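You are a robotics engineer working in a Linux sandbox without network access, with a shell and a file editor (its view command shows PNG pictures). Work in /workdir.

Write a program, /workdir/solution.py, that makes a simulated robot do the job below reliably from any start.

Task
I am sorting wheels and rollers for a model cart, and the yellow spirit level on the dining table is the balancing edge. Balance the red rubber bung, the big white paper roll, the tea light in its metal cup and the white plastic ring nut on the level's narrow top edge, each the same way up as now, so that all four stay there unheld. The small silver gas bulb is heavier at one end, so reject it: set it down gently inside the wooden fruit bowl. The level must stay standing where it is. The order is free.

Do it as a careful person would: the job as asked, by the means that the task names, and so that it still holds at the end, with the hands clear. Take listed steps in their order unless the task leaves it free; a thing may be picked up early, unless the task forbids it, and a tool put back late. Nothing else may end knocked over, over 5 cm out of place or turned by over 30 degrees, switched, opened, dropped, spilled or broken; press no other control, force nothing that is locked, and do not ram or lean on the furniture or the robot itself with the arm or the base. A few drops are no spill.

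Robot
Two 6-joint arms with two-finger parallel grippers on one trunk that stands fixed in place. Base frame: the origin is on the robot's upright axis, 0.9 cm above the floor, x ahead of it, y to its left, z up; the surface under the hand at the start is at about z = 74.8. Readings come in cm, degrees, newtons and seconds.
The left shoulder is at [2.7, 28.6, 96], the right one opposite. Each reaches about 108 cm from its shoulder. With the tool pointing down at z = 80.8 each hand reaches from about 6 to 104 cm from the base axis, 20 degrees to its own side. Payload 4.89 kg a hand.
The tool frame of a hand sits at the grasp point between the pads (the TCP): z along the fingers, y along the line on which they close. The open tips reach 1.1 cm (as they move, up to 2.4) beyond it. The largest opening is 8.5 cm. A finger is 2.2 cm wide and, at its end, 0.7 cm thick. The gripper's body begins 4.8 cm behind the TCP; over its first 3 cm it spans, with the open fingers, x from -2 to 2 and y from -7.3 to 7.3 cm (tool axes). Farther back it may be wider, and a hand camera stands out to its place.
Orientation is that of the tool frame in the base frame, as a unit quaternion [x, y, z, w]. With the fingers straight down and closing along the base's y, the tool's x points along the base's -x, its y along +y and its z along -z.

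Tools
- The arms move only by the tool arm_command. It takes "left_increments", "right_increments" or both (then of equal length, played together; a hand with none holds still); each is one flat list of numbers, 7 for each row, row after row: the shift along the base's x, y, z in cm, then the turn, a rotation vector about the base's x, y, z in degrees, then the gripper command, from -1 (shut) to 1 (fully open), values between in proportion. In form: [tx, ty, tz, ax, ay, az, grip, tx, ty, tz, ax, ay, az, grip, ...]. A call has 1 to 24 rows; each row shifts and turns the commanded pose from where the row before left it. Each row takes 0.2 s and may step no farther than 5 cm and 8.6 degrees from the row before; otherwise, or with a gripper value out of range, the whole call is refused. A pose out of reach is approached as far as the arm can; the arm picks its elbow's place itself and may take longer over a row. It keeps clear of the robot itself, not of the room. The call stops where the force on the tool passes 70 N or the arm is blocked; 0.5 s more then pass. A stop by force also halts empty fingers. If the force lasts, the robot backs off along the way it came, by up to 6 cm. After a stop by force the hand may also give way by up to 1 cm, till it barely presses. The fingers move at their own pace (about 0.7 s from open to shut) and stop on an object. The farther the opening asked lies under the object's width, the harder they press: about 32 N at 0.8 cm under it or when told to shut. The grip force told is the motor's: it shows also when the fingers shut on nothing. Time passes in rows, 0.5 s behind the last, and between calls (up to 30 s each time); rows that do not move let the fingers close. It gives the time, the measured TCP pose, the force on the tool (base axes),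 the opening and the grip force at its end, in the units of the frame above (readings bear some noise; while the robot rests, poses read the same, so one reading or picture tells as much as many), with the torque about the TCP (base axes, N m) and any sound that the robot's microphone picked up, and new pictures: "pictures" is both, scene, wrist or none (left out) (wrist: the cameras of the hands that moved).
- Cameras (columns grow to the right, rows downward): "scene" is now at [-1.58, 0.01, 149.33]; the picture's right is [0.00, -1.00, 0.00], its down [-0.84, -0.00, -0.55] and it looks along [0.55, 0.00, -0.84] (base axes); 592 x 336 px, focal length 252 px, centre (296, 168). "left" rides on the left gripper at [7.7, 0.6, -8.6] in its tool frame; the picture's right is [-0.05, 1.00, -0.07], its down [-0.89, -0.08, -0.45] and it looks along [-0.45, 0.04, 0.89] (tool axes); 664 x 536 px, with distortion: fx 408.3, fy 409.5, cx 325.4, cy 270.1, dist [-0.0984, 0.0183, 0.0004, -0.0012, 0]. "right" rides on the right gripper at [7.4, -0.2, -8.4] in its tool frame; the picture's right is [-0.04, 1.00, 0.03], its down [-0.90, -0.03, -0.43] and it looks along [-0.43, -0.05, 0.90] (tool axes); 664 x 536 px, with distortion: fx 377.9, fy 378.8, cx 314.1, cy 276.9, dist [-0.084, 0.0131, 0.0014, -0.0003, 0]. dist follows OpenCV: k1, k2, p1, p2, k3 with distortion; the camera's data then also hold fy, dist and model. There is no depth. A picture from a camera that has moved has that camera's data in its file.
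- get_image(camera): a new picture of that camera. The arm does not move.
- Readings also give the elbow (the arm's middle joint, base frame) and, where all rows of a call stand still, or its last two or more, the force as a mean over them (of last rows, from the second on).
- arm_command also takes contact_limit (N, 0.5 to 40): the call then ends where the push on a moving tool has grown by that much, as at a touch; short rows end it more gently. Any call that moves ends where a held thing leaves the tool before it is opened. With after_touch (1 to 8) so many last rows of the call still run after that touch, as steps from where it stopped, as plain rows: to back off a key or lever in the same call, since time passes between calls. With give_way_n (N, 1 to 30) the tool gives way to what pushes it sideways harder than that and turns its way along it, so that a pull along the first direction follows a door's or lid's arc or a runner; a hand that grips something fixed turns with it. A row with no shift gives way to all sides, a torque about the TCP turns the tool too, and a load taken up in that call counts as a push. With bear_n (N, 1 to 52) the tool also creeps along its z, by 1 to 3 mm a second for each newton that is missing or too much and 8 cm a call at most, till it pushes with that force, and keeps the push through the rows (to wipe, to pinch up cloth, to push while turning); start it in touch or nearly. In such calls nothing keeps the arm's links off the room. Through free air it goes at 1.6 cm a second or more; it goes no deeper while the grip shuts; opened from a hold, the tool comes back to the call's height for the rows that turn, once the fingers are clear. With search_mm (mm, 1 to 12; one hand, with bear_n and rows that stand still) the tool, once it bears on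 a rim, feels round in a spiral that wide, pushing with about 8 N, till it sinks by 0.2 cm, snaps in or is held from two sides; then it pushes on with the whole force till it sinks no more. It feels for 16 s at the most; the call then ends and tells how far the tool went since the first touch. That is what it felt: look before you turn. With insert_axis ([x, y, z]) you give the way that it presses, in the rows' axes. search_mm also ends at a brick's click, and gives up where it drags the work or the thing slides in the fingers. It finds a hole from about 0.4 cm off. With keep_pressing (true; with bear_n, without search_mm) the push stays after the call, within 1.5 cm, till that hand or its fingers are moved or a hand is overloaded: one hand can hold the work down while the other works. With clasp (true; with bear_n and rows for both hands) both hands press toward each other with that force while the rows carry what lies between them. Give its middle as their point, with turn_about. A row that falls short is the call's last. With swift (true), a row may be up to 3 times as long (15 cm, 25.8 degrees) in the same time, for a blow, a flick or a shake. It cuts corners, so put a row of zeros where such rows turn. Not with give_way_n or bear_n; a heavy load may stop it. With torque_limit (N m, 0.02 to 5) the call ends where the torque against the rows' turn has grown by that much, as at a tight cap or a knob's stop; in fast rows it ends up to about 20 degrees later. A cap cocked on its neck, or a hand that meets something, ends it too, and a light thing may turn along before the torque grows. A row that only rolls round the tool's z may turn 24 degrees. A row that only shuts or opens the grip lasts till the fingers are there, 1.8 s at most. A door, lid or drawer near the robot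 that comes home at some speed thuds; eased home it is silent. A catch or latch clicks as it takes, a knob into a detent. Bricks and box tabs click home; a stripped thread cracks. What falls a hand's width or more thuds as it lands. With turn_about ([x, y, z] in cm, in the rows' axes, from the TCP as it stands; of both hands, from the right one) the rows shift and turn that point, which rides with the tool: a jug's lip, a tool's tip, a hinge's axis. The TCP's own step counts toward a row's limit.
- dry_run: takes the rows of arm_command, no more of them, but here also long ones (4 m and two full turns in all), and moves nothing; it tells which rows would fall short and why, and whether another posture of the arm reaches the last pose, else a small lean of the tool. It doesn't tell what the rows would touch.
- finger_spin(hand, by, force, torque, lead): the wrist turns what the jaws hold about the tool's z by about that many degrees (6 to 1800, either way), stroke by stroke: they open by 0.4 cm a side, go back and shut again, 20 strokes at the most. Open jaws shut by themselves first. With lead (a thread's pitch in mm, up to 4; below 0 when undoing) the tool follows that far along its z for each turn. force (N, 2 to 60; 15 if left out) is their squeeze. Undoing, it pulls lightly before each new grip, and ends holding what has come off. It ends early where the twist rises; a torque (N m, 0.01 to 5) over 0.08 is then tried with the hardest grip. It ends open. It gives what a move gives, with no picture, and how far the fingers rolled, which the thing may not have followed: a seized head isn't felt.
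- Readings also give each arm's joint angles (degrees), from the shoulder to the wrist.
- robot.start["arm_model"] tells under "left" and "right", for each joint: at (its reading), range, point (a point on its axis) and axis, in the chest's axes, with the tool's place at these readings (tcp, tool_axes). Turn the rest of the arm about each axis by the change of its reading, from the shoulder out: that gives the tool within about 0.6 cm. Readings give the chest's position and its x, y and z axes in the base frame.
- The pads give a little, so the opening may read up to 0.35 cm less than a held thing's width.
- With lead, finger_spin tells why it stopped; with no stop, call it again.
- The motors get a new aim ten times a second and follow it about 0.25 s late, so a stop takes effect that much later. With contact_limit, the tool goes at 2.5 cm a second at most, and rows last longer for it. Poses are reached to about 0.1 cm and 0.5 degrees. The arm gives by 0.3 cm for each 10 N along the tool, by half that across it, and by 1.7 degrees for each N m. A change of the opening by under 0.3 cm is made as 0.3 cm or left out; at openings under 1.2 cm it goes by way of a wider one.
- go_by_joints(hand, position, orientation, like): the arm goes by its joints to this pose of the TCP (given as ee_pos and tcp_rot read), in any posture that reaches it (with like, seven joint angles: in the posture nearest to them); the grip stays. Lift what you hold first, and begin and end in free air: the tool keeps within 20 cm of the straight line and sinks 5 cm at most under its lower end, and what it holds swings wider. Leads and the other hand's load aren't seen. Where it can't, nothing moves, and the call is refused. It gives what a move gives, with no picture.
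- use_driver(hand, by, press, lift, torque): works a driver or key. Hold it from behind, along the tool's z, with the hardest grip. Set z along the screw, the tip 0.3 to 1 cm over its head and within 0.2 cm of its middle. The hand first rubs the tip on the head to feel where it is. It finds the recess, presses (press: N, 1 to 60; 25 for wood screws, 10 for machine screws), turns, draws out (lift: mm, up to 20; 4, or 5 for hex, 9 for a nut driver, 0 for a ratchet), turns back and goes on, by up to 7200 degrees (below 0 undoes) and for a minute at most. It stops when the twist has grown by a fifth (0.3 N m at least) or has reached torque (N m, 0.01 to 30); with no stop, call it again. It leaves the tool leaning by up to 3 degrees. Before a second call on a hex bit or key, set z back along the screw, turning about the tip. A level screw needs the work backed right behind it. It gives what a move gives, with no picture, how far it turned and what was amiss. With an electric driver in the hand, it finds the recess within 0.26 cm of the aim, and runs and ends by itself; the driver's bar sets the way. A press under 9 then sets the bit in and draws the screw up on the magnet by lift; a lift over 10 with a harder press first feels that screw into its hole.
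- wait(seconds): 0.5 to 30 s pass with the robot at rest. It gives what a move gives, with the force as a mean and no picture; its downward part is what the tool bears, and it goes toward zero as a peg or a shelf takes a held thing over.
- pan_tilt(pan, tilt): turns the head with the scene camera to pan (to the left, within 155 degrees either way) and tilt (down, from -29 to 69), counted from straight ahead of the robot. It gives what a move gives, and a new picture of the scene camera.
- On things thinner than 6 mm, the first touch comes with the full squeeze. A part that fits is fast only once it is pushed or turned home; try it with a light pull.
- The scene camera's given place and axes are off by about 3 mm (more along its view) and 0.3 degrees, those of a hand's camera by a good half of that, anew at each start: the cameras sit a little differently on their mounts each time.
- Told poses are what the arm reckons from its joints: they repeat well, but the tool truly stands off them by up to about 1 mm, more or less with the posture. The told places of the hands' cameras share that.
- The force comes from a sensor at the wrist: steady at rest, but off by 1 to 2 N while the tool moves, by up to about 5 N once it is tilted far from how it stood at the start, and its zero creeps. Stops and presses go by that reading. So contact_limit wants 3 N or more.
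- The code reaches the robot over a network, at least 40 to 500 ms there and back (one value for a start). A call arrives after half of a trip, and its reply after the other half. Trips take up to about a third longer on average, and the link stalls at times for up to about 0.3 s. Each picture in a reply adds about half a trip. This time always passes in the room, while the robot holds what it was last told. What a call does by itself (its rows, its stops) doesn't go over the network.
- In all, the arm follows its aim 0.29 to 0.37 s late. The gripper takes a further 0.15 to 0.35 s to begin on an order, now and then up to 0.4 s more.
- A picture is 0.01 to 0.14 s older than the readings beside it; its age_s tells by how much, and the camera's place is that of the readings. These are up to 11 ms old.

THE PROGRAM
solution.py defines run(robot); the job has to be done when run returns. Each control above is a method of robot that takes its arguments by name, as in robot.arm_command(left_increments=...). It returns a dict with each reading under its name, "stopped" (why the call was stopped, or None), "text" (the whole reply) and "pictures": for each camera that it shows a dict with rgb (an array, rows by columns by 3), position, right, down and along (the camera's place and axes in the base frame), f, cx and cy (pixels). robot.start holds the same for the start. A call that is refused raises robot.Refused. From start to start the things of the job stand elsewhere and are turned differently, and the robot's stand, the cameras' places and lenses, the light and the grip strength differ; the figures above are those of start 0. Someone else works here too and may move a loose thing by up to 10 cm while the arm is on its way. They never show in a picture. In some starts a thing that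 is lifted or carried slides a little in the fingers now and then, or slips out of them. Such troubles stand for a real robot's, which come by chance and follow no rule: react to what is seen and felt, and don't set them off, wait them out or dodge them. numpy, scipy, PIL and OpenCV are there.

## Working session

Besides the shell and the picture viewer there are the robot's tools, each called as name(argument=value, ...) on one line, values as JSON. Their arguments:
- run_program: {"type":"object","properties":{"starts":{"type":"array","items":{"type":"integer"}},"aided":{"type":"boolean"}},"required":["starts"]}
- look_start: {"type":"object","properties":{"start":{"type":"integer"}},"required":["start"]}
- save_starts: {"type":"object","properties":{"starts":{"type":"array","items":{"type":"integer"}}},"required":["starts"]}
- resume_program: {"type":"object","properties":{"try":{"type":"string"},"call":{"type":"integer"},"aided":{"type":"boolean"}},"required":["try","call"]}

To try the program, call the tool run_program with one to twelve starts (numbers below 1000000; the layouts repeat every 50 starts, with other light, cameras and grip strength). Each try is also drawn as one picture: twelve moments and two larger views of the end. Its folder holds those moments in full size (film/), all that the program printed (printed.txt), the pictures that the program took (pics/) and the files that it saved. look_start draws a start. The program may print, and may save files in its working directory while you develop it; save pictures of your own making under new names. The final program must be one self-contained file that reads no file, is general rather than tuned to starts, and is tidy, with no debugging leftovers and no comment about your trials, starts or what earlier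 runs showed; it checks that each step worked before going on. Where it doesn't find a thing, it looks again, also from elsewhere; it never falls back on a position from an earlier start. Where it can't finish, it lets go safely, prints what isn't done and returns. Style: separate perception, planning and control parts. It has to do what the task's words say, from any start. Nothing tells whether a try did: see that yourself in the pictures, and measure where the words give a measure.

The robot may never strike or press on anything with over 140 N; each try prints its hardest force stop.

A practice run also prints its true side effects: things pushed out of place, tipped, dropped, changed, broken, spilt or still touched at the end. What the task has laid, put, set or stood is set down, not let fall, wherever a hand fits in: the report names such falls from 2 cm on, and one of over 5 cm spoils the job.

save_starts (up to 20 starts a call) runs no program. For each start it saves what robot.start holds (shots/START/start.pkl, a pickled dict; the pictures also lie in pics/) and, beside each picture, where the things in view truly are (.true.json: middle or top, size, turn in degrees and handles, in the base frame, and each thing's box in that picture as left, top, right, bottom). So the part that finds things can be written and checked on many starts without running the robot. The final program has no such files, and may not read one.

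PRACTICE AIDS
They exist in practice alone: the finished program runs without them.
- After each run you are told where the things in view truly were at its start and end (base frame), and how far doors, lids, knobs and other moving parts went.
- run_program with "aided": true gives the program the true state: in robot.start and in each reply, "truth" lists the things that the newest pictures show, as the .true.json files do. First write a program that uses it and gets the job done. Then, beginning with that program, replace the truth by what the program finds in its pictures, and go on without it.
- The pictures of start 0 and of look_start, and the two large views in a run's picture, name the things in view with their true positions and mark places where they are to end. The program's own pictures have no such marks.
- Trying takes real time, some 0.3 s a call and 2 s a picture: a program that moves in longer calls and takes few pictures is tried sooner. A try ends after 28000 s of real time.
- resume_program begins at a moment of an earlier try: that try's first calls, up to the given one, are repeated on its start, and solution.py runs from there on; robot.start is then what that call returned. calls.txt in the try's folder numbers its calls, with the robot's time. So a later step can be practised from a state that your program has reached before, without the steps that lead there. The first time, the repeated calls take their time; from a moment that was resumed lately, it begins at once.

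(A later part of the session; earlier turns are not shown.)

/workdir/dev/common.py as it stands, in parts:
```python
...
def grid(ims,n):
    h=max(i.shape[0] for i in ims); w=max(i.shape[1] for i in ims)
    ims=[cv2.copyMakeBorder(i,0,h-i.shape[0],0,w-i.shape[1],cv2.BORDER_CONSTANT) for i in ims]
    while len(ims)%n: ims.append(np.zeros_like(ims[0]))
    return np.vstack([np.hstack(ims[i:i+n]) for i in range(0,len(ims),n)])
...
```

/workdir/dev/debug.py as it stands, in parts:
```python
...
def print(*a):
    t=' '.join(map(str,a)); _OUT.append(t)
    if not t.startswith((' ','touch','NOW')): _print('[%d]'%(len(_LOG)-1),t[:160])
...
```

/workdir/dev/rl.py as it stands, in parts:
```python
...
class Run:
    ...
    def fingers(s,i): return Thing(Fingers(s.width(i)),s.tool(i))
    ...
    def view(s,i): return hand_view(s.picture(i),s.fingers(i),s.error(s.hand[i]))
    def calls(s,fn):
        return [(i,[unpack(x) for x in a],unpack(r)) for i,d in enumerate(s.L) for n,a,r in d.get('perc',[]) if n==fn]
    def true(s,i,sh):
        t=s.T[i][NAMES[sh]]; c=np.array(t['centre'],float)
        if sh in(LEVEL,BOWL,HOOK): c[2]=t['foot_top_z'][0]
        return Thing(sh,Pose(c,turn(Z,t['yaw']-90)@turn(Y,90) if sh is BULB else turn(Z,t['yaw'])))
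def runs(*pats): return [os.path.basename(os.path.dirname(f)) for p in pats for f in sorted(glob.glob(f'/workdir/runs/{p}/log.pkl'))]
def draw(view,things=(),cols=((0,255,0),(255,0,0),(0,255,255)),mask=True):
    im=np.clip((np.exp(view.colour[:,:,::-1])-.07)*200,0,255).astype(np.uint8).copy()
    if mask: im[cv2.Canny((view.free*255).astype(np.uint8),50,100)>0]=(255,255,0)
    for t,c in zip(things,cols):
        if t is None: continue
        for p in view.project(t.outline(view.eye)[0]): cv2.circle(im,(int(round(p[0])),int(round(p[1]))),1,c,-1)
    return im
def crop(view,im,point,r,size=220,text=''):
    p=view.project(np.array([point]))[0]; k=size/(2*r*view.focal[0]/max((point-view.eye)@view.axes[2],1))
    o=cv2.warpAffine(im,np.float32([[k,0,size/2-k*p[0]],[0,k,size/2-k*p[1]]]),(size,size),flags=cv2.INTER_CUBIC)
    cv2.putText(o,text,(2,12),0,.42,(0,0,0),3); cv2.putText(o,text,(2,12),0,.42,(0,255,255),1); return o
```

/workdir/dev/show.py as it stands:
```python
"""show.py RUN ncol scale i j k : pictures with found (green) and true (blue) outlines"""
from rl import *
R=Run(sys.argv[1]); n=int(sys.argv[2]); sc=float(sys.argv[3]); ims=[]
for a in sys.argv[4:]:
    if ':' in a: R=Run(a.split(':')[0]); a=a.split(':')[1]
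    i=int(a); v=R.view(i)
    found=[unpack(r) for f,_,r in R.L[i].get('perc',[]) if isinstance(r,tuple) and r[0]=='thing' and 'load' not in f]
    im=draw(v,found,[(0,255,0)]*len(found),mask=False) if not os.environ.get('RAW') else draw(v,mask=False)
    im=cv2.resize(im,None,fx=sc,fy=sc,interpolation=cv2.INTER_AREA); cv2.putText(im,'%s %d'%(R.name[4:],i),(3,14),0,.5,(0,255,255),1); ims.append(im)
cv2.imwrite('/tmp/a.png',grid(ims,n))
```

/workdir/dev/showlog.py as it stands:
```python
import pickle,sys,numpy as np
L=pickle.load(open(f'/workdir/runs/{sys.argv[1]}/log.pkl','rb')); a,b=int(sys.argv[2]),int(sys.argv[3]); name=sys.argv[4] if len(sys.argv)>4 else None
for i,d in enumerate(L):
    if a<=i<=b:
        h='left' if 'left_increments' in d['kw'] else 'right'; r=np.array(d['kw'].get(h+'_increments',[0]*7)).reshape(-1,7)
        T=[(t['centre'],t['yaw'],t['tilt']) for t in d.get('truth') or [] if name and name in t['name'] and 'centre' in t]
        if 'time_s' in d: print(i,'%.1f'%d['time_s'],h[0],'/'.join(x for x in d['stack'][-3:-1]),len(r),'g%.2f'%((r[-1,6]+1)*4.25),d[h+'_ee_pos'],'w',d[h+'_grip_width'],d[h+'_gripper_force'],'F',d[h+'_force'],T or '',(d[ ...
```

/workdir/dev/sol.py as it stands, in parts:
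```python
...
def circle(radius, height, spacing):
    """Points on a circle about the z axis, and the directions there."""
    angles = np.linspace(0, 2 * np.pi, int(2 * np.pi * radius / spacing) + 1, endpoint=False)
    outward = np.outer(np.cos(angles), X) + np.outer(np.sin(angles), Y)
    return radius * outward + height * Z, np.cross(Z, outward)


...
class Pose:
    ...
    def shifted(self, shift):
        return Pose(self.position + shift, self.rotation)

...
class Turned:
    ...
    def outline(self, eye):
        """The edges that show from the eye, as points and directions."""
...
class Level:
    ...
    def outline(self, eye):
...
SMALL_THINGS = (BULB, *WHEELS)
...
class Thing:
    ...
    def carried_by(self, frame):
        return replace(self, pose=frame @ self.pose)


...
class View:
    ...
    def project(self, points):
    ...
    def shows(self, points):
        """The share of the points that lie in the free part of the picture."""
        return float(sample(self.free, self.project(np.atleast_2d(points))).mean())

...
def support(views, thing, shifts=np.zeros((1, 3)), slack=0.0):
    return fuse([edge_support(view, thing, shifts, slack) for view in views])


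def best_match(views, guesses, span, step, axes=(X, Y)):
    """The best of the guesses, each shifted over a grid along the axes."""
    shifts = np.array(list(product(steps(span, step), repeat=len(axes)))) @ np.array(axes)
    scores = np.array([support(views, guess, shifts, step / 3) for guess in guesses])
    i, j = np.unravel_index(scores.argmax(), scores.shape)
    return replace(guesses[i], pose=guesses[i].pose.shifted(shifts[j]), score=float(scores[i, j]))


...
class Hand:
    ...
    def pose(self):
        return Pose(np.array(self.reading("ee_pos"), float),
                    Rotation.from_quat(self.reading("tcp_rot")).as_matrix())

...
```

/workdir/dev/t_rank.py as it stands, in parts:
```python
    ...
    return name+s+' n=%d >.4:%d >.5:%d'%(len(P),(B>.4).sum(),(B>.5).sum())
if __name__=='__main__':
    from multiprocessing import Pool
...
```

run_program(starts=[64,65,66,68,70,71,73,76,77,81,83,84], aided=true)

```text
start 64: the program ran to its end; ended at 350 s after 158 calls; force stops 0; side effects: none; picture: runs/018_start64/film.png
truly, at the start (base frame, cm): rubber bung middle [58.0, -6.6, 77.8], turned -117.0 degrees; spirit level middle [74.1, -19.6, 79.0], turned -93.0 degrees; new tag roll middle [47.3, -14.4, 78.7], turned -42.0 degrees; tea light middle [53.7, -32.5, 77.2], turned -120.0 degrees; tap back nut middle [52.1, -50.0, 77.0], turned -31.0 degrees; gas bulb middle [47.4, 18.9, 77.3], turned -8.0 degrees; fruit bowl top [63.1, 41.6, 77.6], turned -28.0 degrees; fruit bowl middle [63.1, 41.6, 94.8], turned -28.0 degrees; lip balm middle [91.0, -47.3, 77.9], turned -58.0 degrees
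truly, at the end (base frame, cm): rubber bung middle [75.0, -1.4, 83.0], turned -120.0 degrees; spirit level middle [74.1, -19.6, 79.0], turned -93.0 degrees; new tag roll middle [74.4, -13.1, 83.9], turned -46.0 degrees; tea light middle [73.7, -25.8, 82.4], turned -122.0 degrees; tap back nut middle [73.1, -37.5, 82.2], turned -33.0 degrees; gas bulb middle [61.2, 38.5, 78.5], turned -50.0 degrees; fruit bowl top [63.1, 41.6, 77.6], turned -28.0 degrees
[158] Done: the four wheels stand on the level and the bulb lies in the bowl.

start 65: the program ran to its end; ended at 369 s after 161 calls; force stops 0; side effects: none; picture: runs/018_start65/film.png
truly, at the start (base frame, cm): rubber bung middle [72.4, 18.6, 76.5], turned 126.0 degrees; spirit level middle [77.8, -9.2, 77.7], turned -89.0 degrees; new tag roll middle [43.7, -2.7, 77.4], turned -97.0 degrees; tea light middle [52.6, -16.0, 75.9], turned 127.0 degrees; tap back nut middle [43.8, -40.3, 75.7], turned -75.0 degrees; gas bulb middle [47.3, 20.7, 76.0], turned 21.0 degrees; fruit bowl top [74.1, 42.1, 76.3], turned -66.0 degrees; fruit bowl middle [74.1, 42.1, 93.5], turned -66.0 degrees
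truly, at the end (base frame, cm): rubber bung middle [77.8, 9.1, 81.7], turned 128.0 degrees; spirit level middle [77.8, -9.2, 77.7], turned -89.0 degrees; new tag roll middle [77.8, -2.7, 82.6], turned -98.0 degrees; tea light middle [77.9, -15.3, 81.1], turned 127.0 degrees; tap back nut middle [78.0, -27.0, 80.9], turned -89.0 degrees; gas bulb middle [70.1, 42.5, 77.2], turned -110.0 degrees; fruit bowl top [74.1, 42.1, 76.3], turned -66.0 degrees
[161] Done: the four wheels stand on the level and the bulb lies in the bowl.

start 66: the program ran to its end; ended at 487 s after 207 calls; force stops 0; side effects: none; picture: runs/018_start66/film.png
truly, at the start (base frame, cm): rubber bung middle [71.2, -13.6, 77.3], turned 11.0 degrees; spirit level middle [76.5, -14.3, 78.5], turned -94.0 degrees; new tag roll middle [55.4, 12.2, 78.1], turned 126.0 degrees; tea light middle [67.9, 0.5, 76.6], turned -97.0 degrees; tap back nut middle [65.0, -18.6, 76.5], turned -139.0 degrees; gas bulb middle [51.0, 26.4, 76.8], turned 131.0 degrees; fruit bowl top [79.4, 35.6, 77.1], turned -63.0 degrees; fruit bowl middle [79.4, 35.6, 94.2], turned -63.0 degrees
truly, at the end (base frame, cm): rubber bung middle [76.0, -20.4, 82.5], turned 91.0 degrees; spirit level middle [76.5, -14.3, 78.5], turned -94.0 degrees; new tag roll middle [75.3, -32.0, 83.3], turned 122.0 degrees; tea light middle [77.8, 3.7, 81.8], turned -132.0 degrees; tap back nut middle [76.9, -8.0, 81.7], turned -153.0 degrees; gas bulb middle [75.9, 33.2, 78.0], turned 110.0 degrees; fruit bowl top [79.4, 35.6, 77.1], turned -63.0 degrees
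[112] Looking again: rubber bung: something is in the way to its place
[207] Done: the four wheels stand on the level and the bulb lies in the bowl.

start 68: the program ran to its end; ended at 357 s after 161 calls; force stops 0; side effects: none; picture: runs/018_start68/film.png
truly, at the start (base frame, cm): rubber bung middle [45.8, 16.0, 76.3], turned 77.0 degrees; spirit level middle [71.6, -6.6, 77.5], turned -88.0 degrees; new tag roll middle [63.9, -19.0, 77.2], turned 167.0 degrees; tea light middle [36.2, -20.3, 75.7], turned -139.0 degrees; tap back nut middle [44.3, -21.3, 75.5], turned 42.0 degrees; gas bulb middle [39.3, 25.2, 75.8], turned -95.0 degrees; fruit bowl top [53.7, 49.5, 76.1], turned 173.0 degrees; fruit bowl middle [53.7, 49.5, 93.3], turned 173.0 degrees; comb middle [87.0, 9.8, 75.2], turned -14.0 degrees
truly, at the end (base frame, cm): rubber bung middle [71.0, 11.4, 81.5], turned 79.0 degrees; spirit level middle [71.6, -6.6, 77.5], turned -88.0 degrees; new tag roll middle [71.4, -0.2, 82.4], turned 89.0 degrees; tea light middle [71.8, -12.7, 80.9], turned -137.0 degrees; tap back nut middle [72.1, -24.9, 80.7], turned 4.0 degrees; gas bulb middle [51.7, 46.1, 77.0], turned 150.0 degrees; fruit bowl top [53.7, 49.5, 76.1], turned 173.0 degrees
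[161] Done: the four wheels stand on the level and the bulb lies in the bowl.

start 70: the program ran to its end; ended at 358 s after 180 calls; force stops 0; side effects: none; picture: runs/018_start70/film.png
truly, at the start (base frame, cm): rubber bung middle [38.6, 12.6, 76.3], turned 9.0 degrees; spirit level middle [68.7, -18.2, 77.5], turned -93.0 degrees; new tag roll middle [32.6, -6.6, 77.1], turned 41.0 degrees; tea light middle [37.7, -38.2, 75.6], turned -54.0 degrees; tap back nut middle [54.8, -43.1, 75.5], turned -39.0 degrees; gas bulb middle [63.3, -5.0, 75.8], turned -97.0 degrees; fruit bowl top [67.9, 34.1, 76.1], turned -45.0 degrees; fruit bowl middle [67.9, 34.1, 93.2], turned -45.0 degrees; comb middle [85.3, -4.7, 75.2], turned 14.0 degrees
truly, at the end (base frame, cm): rubber bung middle [69.7, 0.0, 81.5], turned 46.0 degrees; spirit level middle [68.7, -18.2, 77.5], turned -93.0 degrees; new tag roll middle [69.2, -11.8, 82.3], turned 38.0 degrees; tea light middle [68.4, -24.4, 80.8], turned -28.0 degrees; tap back nut middle [67.8, -36.2, 80.7], turned -33.0 degrees; gas bulb middle [64.4, 32.4, 76.9], turned -70.0 degrees; fruit bowl top [67.9, 34.1, 76.1], turned -45.0 degrees
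[180] Done: the four wheels stand on the level and the bulb lies in the bowl.

start 71: the program ran to its end; ended at 387 s after 168 calls; force stops 0; side effects: none; picture: runs/018_start71/film.png
truly, at the start (base frame, cm): rubber bung middle [62.5, 4.4, 76.4], turned -37.0 degrees; spirit level middle [70.7, -29.0, 77.6], turned 98.0 degrees; new tag roll middle [55.0, 12.5, 77.2], turned 109.0 degrees; tea light middle [38.3, -28.2, 75.7], turned 0.0 degrees; tap back nut middle [59.1, -13.2, 75.6], turned -66.0 degrees; gas bulb middle [34.1, 22.8, 75.9], turned -179.0 degrees; fruit bowl top [63.9, 42.5, 76.2], turned -56.0 degrees; fruit bowl middle [63.9, 42.5, 93.3], turned -56.0 degrees; comb middle [86.8, 15.7, 75.3], turned -54.0 degrees
truly, at the end (base frame, cm): rubber bung middle [71.5, -35.0, 81.6], turned -40.0 degrees; spirit level middle [70.7, -29.0, 77.6], turned 98.0 degrees; new tag roll middle [73.1, -46.7, 82.4], turned 106.0 degrees; tea light middle [69.8, -22.5, 80.9], turned -2.0 degrees; tap back nut middle [68.4, -10.9, 80.8], turned -27.0 degrees; gas bulb middle [61.8, 39.1, 77.0], turned 150.0 degrees; fruit bowl top [63.9, 42.5, 76.2], turned -56.0 degrees
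[168] Done: the four wheels stand on the level and the bulb lies in the bowl.

start 73: the program ran to its end; ended at 387 s after 159 calls; force stops 0; side effects: none; picture: runs/018_start73/film.png
truly, at the start (base frame, cm): rubber bung middle [58.4, 15.5, 78.0], turned -73.0 degrees; spirit level middle [72.7, -7.8, 79.2], turned -86.0 degrees; new tag roll middle [43.8, -5.7, 78.8], turned 15.0 degrees; tea light middle [49.1, 2.6, 77.3], turned -46.0 degrees; tap back nut middle [54.2, -44.7, 77.2], turned 85.0 degrees; gas bulb middle [51.5, 14.9, 77.5], turned 120.0 degrees; fruit bowl top [68.7, 44.9, 77.8], turned -58.0 degrees; fruit bowl middle [68.7, 44.9, 94.9], turned -58.0 degrees; comb middle [87.2, 22.6, 76.9], turned 42.0 degrees; lip balm middle [101.0, -24.6, 78.1], turned -101.0 degrees
truly, at the end (base frame, cm): rubber bung middle [72.2, -1.6, 83.2], turned -69.0 degrees; spirit level middle [72.7, -7.8, 79.2], turned -86.0 degrees; new tag roll middle [73.2, -14.1, 84.0], turned 19.0 degrees; tea light middle [71.3, 10.4, 82.5], turned -41.0 degrees; tap back nut middle [74.1, -25.7, 82.4], turned 95.0 degrees; gas bulb middle [65.3, 43.1, 78.6], turned -90.0 degrees; fruit bowl top [68.7, 44.9, 77.8], turned -58.0 degrees
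[159] Done: the four wheels stand on the level and the bulb lies in the bowl.

start 76: the program ran to its end; ended at 461 s after 196 calls; force stops 0; side effects: none; picture: runs/018_start76/film.png
truly, at the start (base frame, cm): rubber bung middle [66.7, -5.3, 76.5], turned 178.0 degrees; spirit level middle [71.8, -1.6, 77.7], turned -83.0 degrees; new tag roll middle [42.1, 0.4, 77.3], turned -31.0 degrees; tea light middle [56.3, -36.7, 75.8], turned -7.0 degrees; tap back nut middle [46.9, -43.6, 75.7], turned -20.0 degrees; gas bulb middle [40.8, 18.4, 76.0], turned -101.0 degrees; fruit bowl top [49.3, 52.4, 76.3], turned -121.0 degrees; comb middle [89.0, 24.2, 75.4], turned -45.0 degrees; fruit bowl middle [49.3, 52.4, 93.4], turned -121.0 degrees; lip balm middle [94.2, -19.9, 76.6], turned -51.0 degrees
truly, at the end (base frame, cm): rubber bung middle [71.1, 4.7, 81.7], turned -85.0 degrees; spirit level middle [71.8, -1.6, 77.7], turned -83.0 degrees; new tag roll middle [69.8, 16.4, 82.5], turned -35.0 degrees; tea light middle [72.6, -7.7, 81.0], turned -11.0 degrees; tap back nut middle [73.9, -19.5, 80.9], turned -24.0 degrees; gas bulb middle [47.2, 55.9, 77.1], turned 10.0 degrees; fruit bowl top [49.3, 52.4, 76.3], turned -121.0 degrees
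[36] Looking again: gas bulb: stopped in row 4 (left hand): the held thing left the tool
[196] Done: the four wheels stand on the level and the bulb lies in the bowl.

start 77: the program ran to its end; ended at 370 s after 162 calls; force stops 0; side effects: none; picture: runs/018_start77/film.png
truly, at the start (base frame, cm): rubber bung middle [61.6, 11.2, 76.6], turned -138.0 degrees; spirit level middle [71.5, -3.5, 77.8], turned -77.0 degrees; new tag roll middle [39.7, 12.1, 77.5], turned 156.0 degrees; tea light middle [71.7, -36.3, 76.0], turned 7.0 degrees; tap back nut middle [54.8, -4.4, 75.8], turned 144.0 degrees; gas bulb middle [52.6, 19.6, 76.1], turned 32.0 degrees; fruit bowl top [52.7, 41.2, 76.4], turned -161.0 degrees; fruit bowl middle [52.7, 41.2, 93.6], turned -161.0 degrees; comb middle [85.0, 18.8, 75.5], turned 34.0 degrees
truly, at the end (base frame, cm): rubber bung middle [67.3, 14.0, 81.8], turned 135.0 degrees; spirit level middle [71.5, -3.5, 77.8], turned -77.0 degrees; new tag roll middle [73.2, -9.7, 82.7], turned 159.0 degrees; tea light middle [75.9, -21.2, 81.2], turned 11.0 degrees; tap back nut middle [70.1, 2.6, 81.0], turned 148.0 degrees; gas bulb middle [52.6, 37.2, 77.3], turned 170.0 degrees; fruit bowl top [52.7, 41.2, 76.4], turned -161.0 degrees
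[162] Done: the four wheels stand on the level and the bulb lies in the bowl.

start 81: the program ran to its end; ended at 538 s after 236 calls; force stops 0; side effects: none; picture: runs/018_start81/film.png
truly, at the start (base frame, cm): rubber bung middle [39.7, 13.9, 76.9], turned -52.0 degrees; spirit level middle [65.2, -2.1, 78.1], turned 82.0 degrees; new tag roll middle [41.9, -22.6, 77.8], turned 47.0 degrees; tea light middle [56.0, -30.1, 76.3], turned -103.0 degrees; tap back nut middle [60.8, -37.7, 76.1], turned -52.0 degrees; gas bulb middle [37.2, 7.4, 76.4], turned -86.0 degrees; fruit bowl top [53.5, 44.6, 76.7], turned 54.0 degrees; fruit bowl middle [53.5, 44.6, 93.8], turned 54.0 degrees; lip balm middle [88.9, -36.1, 77.0], turned -99.0 degrees; memory stick middle [97.9, -32.9, 76.0], turned -14.0 degrees; notepad middle [104.1, -43.9, 75.9], turned -74.0 degrees; comb middle [91.4, 8.0, 75.8], turned -75.0 degrees; pen middle [106.6, -43.9, 76.9], turned -13.0 degrees
truly, at the end (base frame, cm): rubber bung middle [67.7, 16.0, 82.1], turned -50.0 degrees; spirit level middle [65.2, -2.1, 78.1], turned 82.0 degrees; new tag roll middle [66.1, 4.4, 83.0], turned 50.0 degrees; tea light middle [64.4, -8.2, 81.5], turned -101.0 degrees; tap back nut middle [62.8, -19.8, 81.3], turned -38.0 degrees; gas bulb middle [49.7, 44.7, 77.6], turned 110.0 degrees; fruit bowl top [53.5, 44.6, 76.7], turned 54.0 degrees
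[31] Looking again: gas bulb: it doesn't rest where and as it did
[92] Looking again: ring nut: stopped in row 9 (right hand): the held thing left the tool
[236] Done: the four wheels stand on the level and the bulb lies in the bowl.
[236] The ring nut fell on the way and may have turned over unseen.

start 83: the program ran to its end; ended at 367 s after 154 calls; force stops 0; side effects: none; picture: runs/018_start83/film.png
truly, at the start (base frame, cm): rubber bung middle [55.5, -3.4, 77.0], turned 85.0 degrees; spirit level middle [68.8, -2.3, 78.2], turned 97.0 degrees; new tag roll middle [51.4, -16.3, 77.8], turned 62.0 degrees; tea light middle [45.9, -4.6, 76.3], turned 178.0 degrees; tap back nut middle [43.4, -15.2, 76.2], turned -35.0 degrees; gas bulb middle [54.3, 13.5, 76.5], turned 155.0 degrees; fruit bowl top [77.3, 39.7, 76.8], turned -55.0 degrees; fruit bowl middle [77.3, 39.7, 93.9], turned -55.0 degrees; comb middle [87.7, 12.3, 75.9], turned 32.0 degrees
truly, at the end (base frame, cm): rubber bung middle [66.7, 15.6, 82.2], turned 82.0 degrees; spirit level middle [68.8, -2.3, 78.2], turned 97.0 degrees; new tag roll middle [70.9, -20.2, 83.0], turned 59.0 degrees; tea light middle [68.1, 3.8, 81.5], turned 174.0 degrees; tap back nut middle [69.6, -8.7, 81.4], turned -98.0 degrees; gas bulb middle [73.6, 37.9, 77.7], turned 109.0 degrees; fruit bowl top [77.3, 39.7, 76.8], turned -55.0 degrees
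[154] Done: the four wheels stand on the level and the bulb lies in the bowl.

start 84: the program ran to its end; ended at 468 s after 188 calls; force stops 0; side effects: none; picture: runs/018_start84/film.png
truly, at the start (base frame, cm): rubber bung middle [52.1, -2.3, 77.3], turned 105.0 degrees; spirit level middle [65.7, -26.5, 78.5], turned -111.0 degrees; new tag roll middle [36.6, -15.4, 78.2], turned 91.0 degrees; tea light middle [57.5, -16.3, 76.7], turned 118.0 degrees; tap back nut middle [70.6, -53.3, 76.5], turned -128.0 degrees; gas bulb middle [39.3, 14.1, 76.8], turned -27.0 degrees; fruit bowl top [52.3, 36.4, 77.1], turned 1.0 degrees; fruit bowl middle [52.3, 36.4, 94.3], turned 1.0 degrees
truly, at the end (base frame, cm): rubber bung middle [68.1, -20.5, 82.5], turned 104.0 degrees; spirit level middle [65.7, -26.5, 78.5], turned -111.0 degrees; new tag roll middle [63.5, -32.2, 83.4], turned 91.0 degrees; tea light middle [72.3, -9.3, 81.9], turned 116.0 degrees; tap back nut middle [59.2, -43.2, 81.7], turned -128.0 degrees; gas bulb middle [50.1, 33.1, 78.0], turned -31.0 degrees; fruit bowl top [52.3, 36.4, 77.1], turned 1.0 degrees
[49] Looking again: ring nut: it doesn't rest where and as it did
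[188] Done: the four wheels stand on the level and the bulb lies in the bowl.
```

```bash
cd /workdir/dev; python slips.py '018*'; python showlog.py 018_start66 104 122 bung | cut -c1-250; grep -n "bung\|touch" /workdir/runs/018_start66/out.txt | cut -c1-160 | sed -n 5,18p; python showlog.py 018_start81 88 95 nut | cut -c1-250; python show.py 018_start66 3 0.7 108 110 112 113
```

```text
     slide 018_start64 38 gas bulb travel -0.3 tilt 2
     slide 018_start65 131 new tag roll travel -0.4 tilt 0
     slide 018_start66 109 rubber bung travel -1.2 tilt 0
018_start76 36 gas bulb go from h-0.1 hand to h4.1 rows 4 in row 4  -> h-0.3 tilt 18 moved 0
018_start81 92 tap back nut travel from h1.2 hand to h8.6 rows 12 in row 9  -> h0.0 tilt 0 moved 9
104 240.5 r grip/set_opening 4 g3.30 [71.05, -13.64, 78.68] w 3.36 1.4 F [-0.4, 0.1, 1.1] [([71.2, -13.6, 77.3], 11.0, 0)] 
105 243.2 r grip/set_opening 4 g2.98 [71.04, -13.63, 78.69] w 3.2 11.0 F [-0.6, 0.0, 0.8] [([71.2, -13.6, 77.3], 11.0, 0)] 
106 245.3 r grip/set_opening 4 g2.61 [71.04, -13.63, 78.7] w 3.04 36.6 F [-0.3, 0.2, 0.7] [([71.2, -13.6, 77.3], 11.0, 0)] 
107 247.0 r go/move 4 g2.61 [71.02, -13.62, 79.81] w 3.04 36.5 F [0.1, -0.6, -0.1] [([71.2, -13.7, 78.4], 11.0, 0)] 
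108 248.0 r check_load/look 1 g2.61 [71.02, -13.62, 79.85] w 3.04 36.5 F [0.0, -0.2, 0.3] [([71.2, -13.7, 78.5], 11.0, 0)] 
109 252.9 r travel/move 19 g2.61 [76.0, -21.22, 87.0] w 2.88 18.0 F [-0.8, -0.1, -0.3] [([76.1, -20.4, 84.5], 91.0, 0)] 
110 254.0 r check_load/look 1 g2.61 [75.99, -21.23, 87.01] w 2.88 17.9 F [-0.5, 0.0, 0.2] [([76.0, -20.4, 84.5], 91.0, 0)] 
111 256.4 r _lower2/lower 24 g2.61 [76.11, -20.85, 85.05] w 2.91 17.8 F [-0.8, 0.1, 1.2] [([76.2, -20.0, 82.5], 91.0, 0)] stopped in row 7 (right hand): the force on the tool changed by as much as was asked; the commanded pose now l
112 257.4 r check_load/look 1 g2.61 [76.12, -20.86, 85.05] w 2.88 17.9 F [-0.3, -0.1, 0.1] [([76.2, -20.0, 82.5], 91.0, 0)] 
113 258.7 r check_load/look 1 g2.61 [76.12, -20.86, 85.05] w 2.88 17.9 F [-0.3, -0.1, 0.0] [([76.2, -20.0, 82.5], 91.0, 0)] 
114 262.4 r travel/move 12 g2.61 [60.02, -16.64, 81.25] w 2.88 18.3 F [0.0, -0.5, -0.4] [([60.0, -15.8, 78.7], 95.0, 0)] 
115 263.5 r check_load/look 1 g2.61 [59.99, -16.66, 81.26] w 2.88 17.8 F [-0.2, -0.5, -0.4] [([60.0, -15.8, 78.7], 95.0, 0)] 
116 265.6 r _lower2/lower 24 g2.61 [60.07, -16.34, 79.84] w 2.91 17.7 F [-0.6, 0.0, 1.3] [([60.1, -15.5, 77.3], 95.0, 0)] stopped in row 6 (right hand): the force on the tool changed by as much as was asked; the commanded pose now l
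117 266.7 r check_load/look 1 g2.61 [60.06, -16.35, 79.84] w 2.91 18.4 F [-0.2, 0.3, 0.8] [([60.1, -15.5, 77.3], 95.0, 0)] 
118 268.1 r recover/back_off 4 g2.61 [60.06, -16.35, 79.84] w 2.91 17.3 F [-0.4, -0.2, 0.6] [([60.1, -15.5, 77.3], 95.0, 0)] stopped in row 2 (right hand): the force on the tool changed by as much as was asked; the commanded pose now l
119 270.4 r release/set_opening 4 g4.31 [60.06, -16.35, 79.84] w 4.29 0.0 F [-0.4, -0.1, 0.3] [([60.1, -15.5, 77.3], 95.0, 0)] 
120 273.8 r recover/back_off 13 g4.31 [60.05, -17.28, 84.81] w 4.29 0.1 F [-0.4, 0.2, -0.3] [([60.1, -15.5, 77.3], 95.0, 0)] 
121 277.7 r travel/move 15 g4.31 [36.05, -44.95, 121.96] w 4.29 0.1 F [0.1, 0.2, -0.1] [([60.1, -15.5, 77.3], 95.0, 0)] 
122 281.0 r work/survey 11 g8.50 [44.93, -8.02, 120.01] w 8.51 0.1 F [-0.4, -0.4, -0.1] [([60.1, -15.5, 77.3], 95.0, 0)] 
45:  [94] plan_transfer: rubber bung right cost 1.1 lean -10 at [-6.3  0.   5.2] (0.2s)
48:  [97] track: rubber bung e[ 0.03 -0.01  0.05]  sc0.80 tilt 0/0 (0.1s)
49:  [99] track: rubber bung e[ 0.03 -0.01  0.05]  sc0.78 tilt 0/0 (0.1s)
51:  [108] track_load: moved [0.02 0.   0.1 ] rubber bung e[-0.    0.1  -0.05]  sc0.47 tilt 0/0 w3.04 (0.0s)
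56:  touch [ 0.05 -0.18  1.09] [-0.3, -0.1, 0.1] 17.9
57:Looking again: rubber bung: something is in the way to its place
62:  touch [ 0.03 -0.17  1.08] [-0.2, 0.3, 0.8] 18.4
72:      rubber bung e[0.02 0.06 0.  ]  sc0.76 tilt 0/0
75:  [143] plan_transfer: rubber bung right cost 0.3 lean -0 at [-6.3  0.   5.2] (0.3s)
77:  [147] track: rubber bung e[ 0.02 -0.02  0.  ]  sc0.80 tilt 0/0 (0.1s)
78:  [149] track: rubber bung e[ 0.02 -0.06  0.  ]  sc0.80 tilt 0/0 (0.1s)
80:  [158] track_load: moved [-0.  0.  0.] rubber bung e[ 0.04 -0.07  0.01]  sc0.56 tilt 0/0 w3.12 (0.0s)
82:  [160] track_load: moved [ 0.  0. -0.] rubber bung e[ 0.1  -0.05 -0.  ]  sc0.52 tilt 0/0 w3.12 (0.0s)
84:  touch [0.   0.02 0.02] [-0.2, -0.1, 1.5] 35.8
88 217.0 r grip/set_opening 4 g3.18 [60.76, -37.68, 78.15] w 3.59 42.4 F [0.4, -0.1, -0.6] [([60.8, -37.7, 76.1], -52.0, 0)] 
89 219.0 r grip/set_opening 4 g2.86 [60.76, -37.68, 78.15] w 3.59 81.9 F [0.5, 0.2, -0.7] [([60.8, -37.7, 76.1], -52.0, 0)] 
90 220.6 r go/move 4 g2.86 [60.81, -37.65, 79.4] w 3.59 82.1 F [0.0, -0.4, -0.8] [([60.8, -37.6, 77.4], -52.0, 0)] 
91 221.6 r check_load/look 1 g2.86 [60.8, -37.65, 79.38] w 3.59 82.0 F [0.1, -0.3, -0.7] [([60.8, -37.6, 77.3], -52.0, 0)] 
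92 224.1 r travel/move 12 g2.86 [66.4, -25.84, 84.11] w 2.92 0.5 F [0.6, 0.0, -0.7] [([65.6, -30.5, 76.1], -43.0, 0)] stopped in row 9 (right hand): the held thing left the tool; the commanded pose is now the measured one
93 225.1 r check_load/look 1 g2.86 [66.42, -25.83, 84.1] w 2.92 0.0 F [0.5, -0.1, -0.6] [([65.6, -30.5, 76.1], -43.0, 0)] 
94 227.4 r release/set_opening 4 g4.32 [66.42, -25.83, 84.1] w 4.32 0.0 F [0.6, 0.1, -0.6] [([65.6, -30.5, 76.1], -43.0, 0)] 
95 230.8 r recover/back_off 13 g4.32 [66.43, -25.85, 89.11] w 4.32 0.1 F [0.3, -0.4, -0.7] [([65.6, -30.5, 76.1], -43.0, 0)] 
```

View /tmp/a.png

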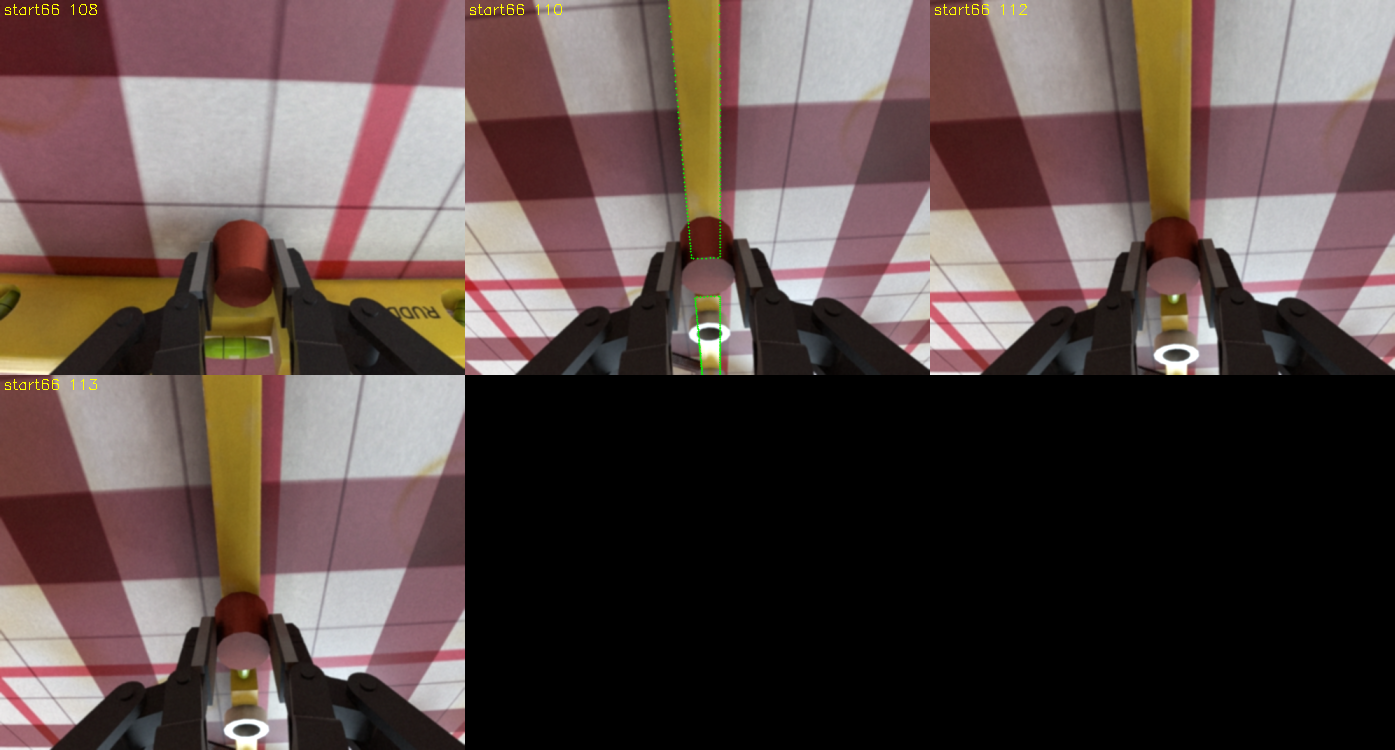

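```bash
cd /workdir/dev; for n in "rubber bung" "paper roll" "ring nut" "gas bulb" "tea light"; do echo $n; grep -h -B1 "grip asked" /workdir/runs/018*/out.txt | grep -A1 "$n" | grep asked | awk '{printf "%s/%s/%s ", $3,$4,$5}'; echo; done
cat > t_load.py <<'E'
from rl import *
def one(name):
    R=Run(name); out=[]
    for i,a,r in R.calls('track_load'):
        load=a[2]; f=R.fingers(i); v=R.view(i); tr=R.true(i,load.shape)
        held = replace(load, pose=(f.pose @ load.pose).shifted(-1.8 * Z))
        seen = best_match([v], [held], 2.0, 0.1, [Z])
        out.append((load.shape.name,np.linalg.norm(tr.position-f.position)<4.2,seen.score,(seen.position-tr.position).round(2),name,i))
    return out
if __name__=='__main__':
    from multiprocessing import Pool
    O=sum(Pool(2).map(one,runs(*sys.argv[1:])),[])
    for sh in SMALL_THINGS:
        print(sh.name)
        for o in sorted([o for o in O if o[0]==sh.name and o[1]],key=lambda o:o[2])[:6]: print('   true %.2f'%o[2],*o[3:])
        print('   false',np.round(sorted(o[2] for o in O if o[0]==sh.name and not o[1])[::-1],2))
        print('   worst z',[(o[3][2],o[4],o[5]) for o in sorted([o for o in O if o[0]==sh.name and o[1]],key=lambda o:-abs(o[3][2]))[:3]])
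E
python t_load.py '013*' '014*' '015*' '018*'
```

```text
rubber bung
2.61/3.16/40.6 2.61/3.12/34.8 2.61/3.04/36.6 2.61/3.12/36.3 2.61/3.28/26.7 2.61/3.17/47.3 2.61/3.24/54.5 2.61/3.4/39.6 2.61/3.19/26.5 2.61/3.2/37.5 2.61/3.13/48.6 2.61/3.25/25.9 2.61/3.12/37.1 
paper roll
5.78/5.95/17.8 5.75/5.93/19.9 5.75/6.0/20.3 5.77/5.95/18.5 5.77/5.97/21.7 5.75/5.91/15.2 5.75/5.95/16.1 5.75/5.96/19.9 5.75/6.02/20.4 5.75/5.97/13.4 5.75/5.97/17.3 5.77/5.95/17.1 
ring nut
2.86/3.29/31.8 2.86/3.28/33.4 2.86/3.71/69.2 2.87/3.8/39.5 2.87/3.27/41.1 2.86/3.45/37.6 2.86/3.27/24.2 2.86/3.28/19.6 2.86/3.68/42.3 2.86/3.59/81.9 2.86/3.27/44.4 2.87/3.65/31.8 2.86/3.67/63.5 
gas bulb
1.52/1.77/11.5 1.52/1.76/18.5 1.51/1.76/18.9 1.51/1.72/18.4 1.50/1.75/22.4 1.51/1.71/15.4 1.50/1.73/15.8 1.50/1.72/19.9 1.51/1.81/20.3 1.53/1.73/20.4 1.51/1.81/27.5 1.52/1.77/17.7 1.52/1.75/15.9 
tea light
3.74/3.75/1.7 3.70/3.74/2.3 3.74/3.76/2.0 3.74/3.76/1.7 3.70/3.73/1.4 3.65/3.72/3.6 3.65/3.73/3.1 3.74/3.76/0.4 3.74/3.78/0.7 3.70/3.75/2.3 3.65/3.72/2.7 3.74/3.73/0.8 
gas bulb
   true 0.40 [ 0.12 -0.14 -0.25] 013_start29 37
   true 0.43 [-0.03 -0.01 -0.08] 018_start65 37
   true 0.46 [ 0.19  0.01 -0.03] 013_start32 37
   true 0.46 [ 0.07 -0.22 -0.17] 015_start62 37
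   true 0.47 [-0.16 -0.04  0.19] 018_start81 72
   true 0.47 [0.14 0.15 0.04] 018_start81 69
   false [0.27]
   worst z [(np.float64(-1.3), '015_start67', 37), (np.float64(-0.83), '014_start37', 78), (np.float64(-0.76), '014_start37', 80)]
ring nut
   true 0.42 [-0.63  0.21  0.84] 013_start26 59
   true 0.59 [-0.01 -0.11 -0.16] 018_start76 98
   true 0.62 [ 0.01  0.15 -0.19] 014_start54 58
   true 0.64 [ 0.04 -0.05  0.03] 018_start81 134
   true 0.64 [ 0.06  0.1  -0.23] 013_start34 58
   true 0.66 [-0.03  0.04 -0.01] 015_start60 94
   false [0.37 0.27 0.16 0.09]
   worst z [(np.float64(0.84), '013_start26', 59), (np.float64(-0.32), '015_start63', 192), (np.float64(-0.3), '015_start63', 57)]
tea light
   true 0.52 [ 0.11  0.42 -0.47] 013_start34 94
   true 0.56 [-0.07  0.07 -0.17] 018_start77 93
   true 0.56 [-0.01 -0.03 -0.06] 014_start56 89
   true 0.58 [-0.05  0.25 -0.38] 014_start27 91
   true 0.58 [-0.01  0.2  -0.19] 014_start55 151
   true 0.59 [ 0.05 -0.06  0.21] 018_start84 120
   false []
   worst z [(np.float64(-0.47), '013_start34', 94), (np.float64(-0.38), '014_start27', 91), (np.float64(-0.34), '013_start25', 138)]
rubber bung
   true 0.39 [-0.1  -0.68 -2.25] 018_start66 112
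   true 0.40 [-0.1  -0.68 -2.15] 018_start66 113
   true 0.42 [-0.04 -0.68 -2.14] 018_start66 115
   true 0.43 [ 0.7  -0.04  0.22] 014_start30 155
   true 0.45 [-0.06 -0.67 -2.16] 018_start66 117
   true 0.47 [-0.    0.1  -0.05] 018_start66 108
   false [0.31 0.27 0.23 0.13]
   worst z [(np.float64(-2.25), '018_start66', 112), (np.float64(-2.19), '018_start66', 110), (np.float64(-2.16), '018_start66', 117)]
paper roll
   true 0.54 [ 0.1  -0.1  -0.06] 014_start52 135
   true 0.58 [-0.03  0.04  0.18] 015_start61 127
   true 0.59 [ 0.18  0.07 -0.15] 015_start55 126
   true 0.59 [ 0.26  0.03 -0.23] 013_start34 129
   true 0.59 [-0.28  0.18 -0.14] 015_start63 170
   true 0.59 [ 0.    0.05 -0.11] 014_start55 189
   false [0.23 0.2 ]
   worst z [(np.float64(-0.27), '013_start25', 176), (np.float64(-0.26), '014_start36', 126), (np.float64(-0.24), '014_start36', 128)]
```

```bash
cd /workdir/dev; cat > z.py <<'E'
from rl import *
ims=[]
for name,k in (('018_start66',108),('018_start66',110),('018_start66',115),('015_start67',37),('014_start37',78),('013_start29',37)):
    R=Run(name)
    for i,a,r in R.calls('track_load'):
        if i!=k: continue
        load=a[2]; f=R.fingers(i); v=R.view(i); tr=R.true(i,load.shape); held=load.carried_by(f.pose)
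        d=np.arange(0.2,-3.9,-.2); print(name,i,(tr.position-held.position).round(2),(support([v],held,np.outer(d,Z),.03)*100).round().astype(int))
        t=replace(held,pose=held.pose.shifted(Z*(tr.position-held.position)))
        print('   seen',v.shows(t.outline(v.eye)[0]), 'free3d',(lambda b:(round(b.score,2),(b.position-tr.position).round(2)))(best_match([v],[t],.4,.1,(X,Y,Z))))
        im=draw(v,mask=True); o=crop(v,im,t.position,4.2,440,name[4:])
        p=v.project(np.array([t.position]))[0]; kk=440/(2*4.2*v.focal[0]/max((t.position-v.eye)@v.axes[2],1))
        for q in (v.project(t.outline(v.eye)[0])-p)*kk+220: cv2.circle(o,(int(round(q[0])),int(round(q[1]))),1,(0,255,0),-1)
        ims.append(o)
cv2.imwrite('/tmp/a.png',grid(ims,3))
E
python z.py
```

```text
018_start66 108 [ 0.   -0.1  -0.05] [33 44 36 19 22 19 17 19 21 20 20 13 12 15 16 16 28 34 29 22 20]
   seen 0.5 free3d (0.55, array([ 0.3,  0.1, -0.3]))
018_start66 110 [ 0.03  0.65 -1.11] [23 26 30 30 25 19 12 12 14 18 22 20 21 19 22 22 34 45 46 35 25]
   seen 0.5975609756097561 free3d (0.54, array([-0.23, -0.25,  0.3 ]))
018_start66 115 [ 0.04  0.68 -1.16] [20 26 36 34 27 19  8  8  9  9 11 15 17 18 20 23 31 40 38 28 15]
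   seen 0.6097560975609756 free3d (0.55, array([-0.24, -0.28,  0.3 ]))
015_start67 37 [0.06 0.3  0.  ] [52 51 52 53 55 56 56 59 59 57 56 54 53 52 52 51 51 50 49 48 47]
   seen 0.7876106194690266 free3d (0.6, array([-0.06, -0.2 , -0.4 ]))
014_start37 78 [ 0.12 -0.02 -0.07] [74 74 73 73 75 77 77 75 71 67 66 65 65 65 65 65 65 65 66 66 66]
   seen 0.8761061946902655 free3d (0.79, array([-0.12,  0.12, -0.4 ]))
013_start29 37 [-0.12  0.14  0.25] [39 39 38 35 31 32 31 32 32 30 28 26 25 25 25 26 26 27 29 31 32]
   seen 0.808 free3d (0.49, array([ 0.22, -0.04, -0.2 ]))
```

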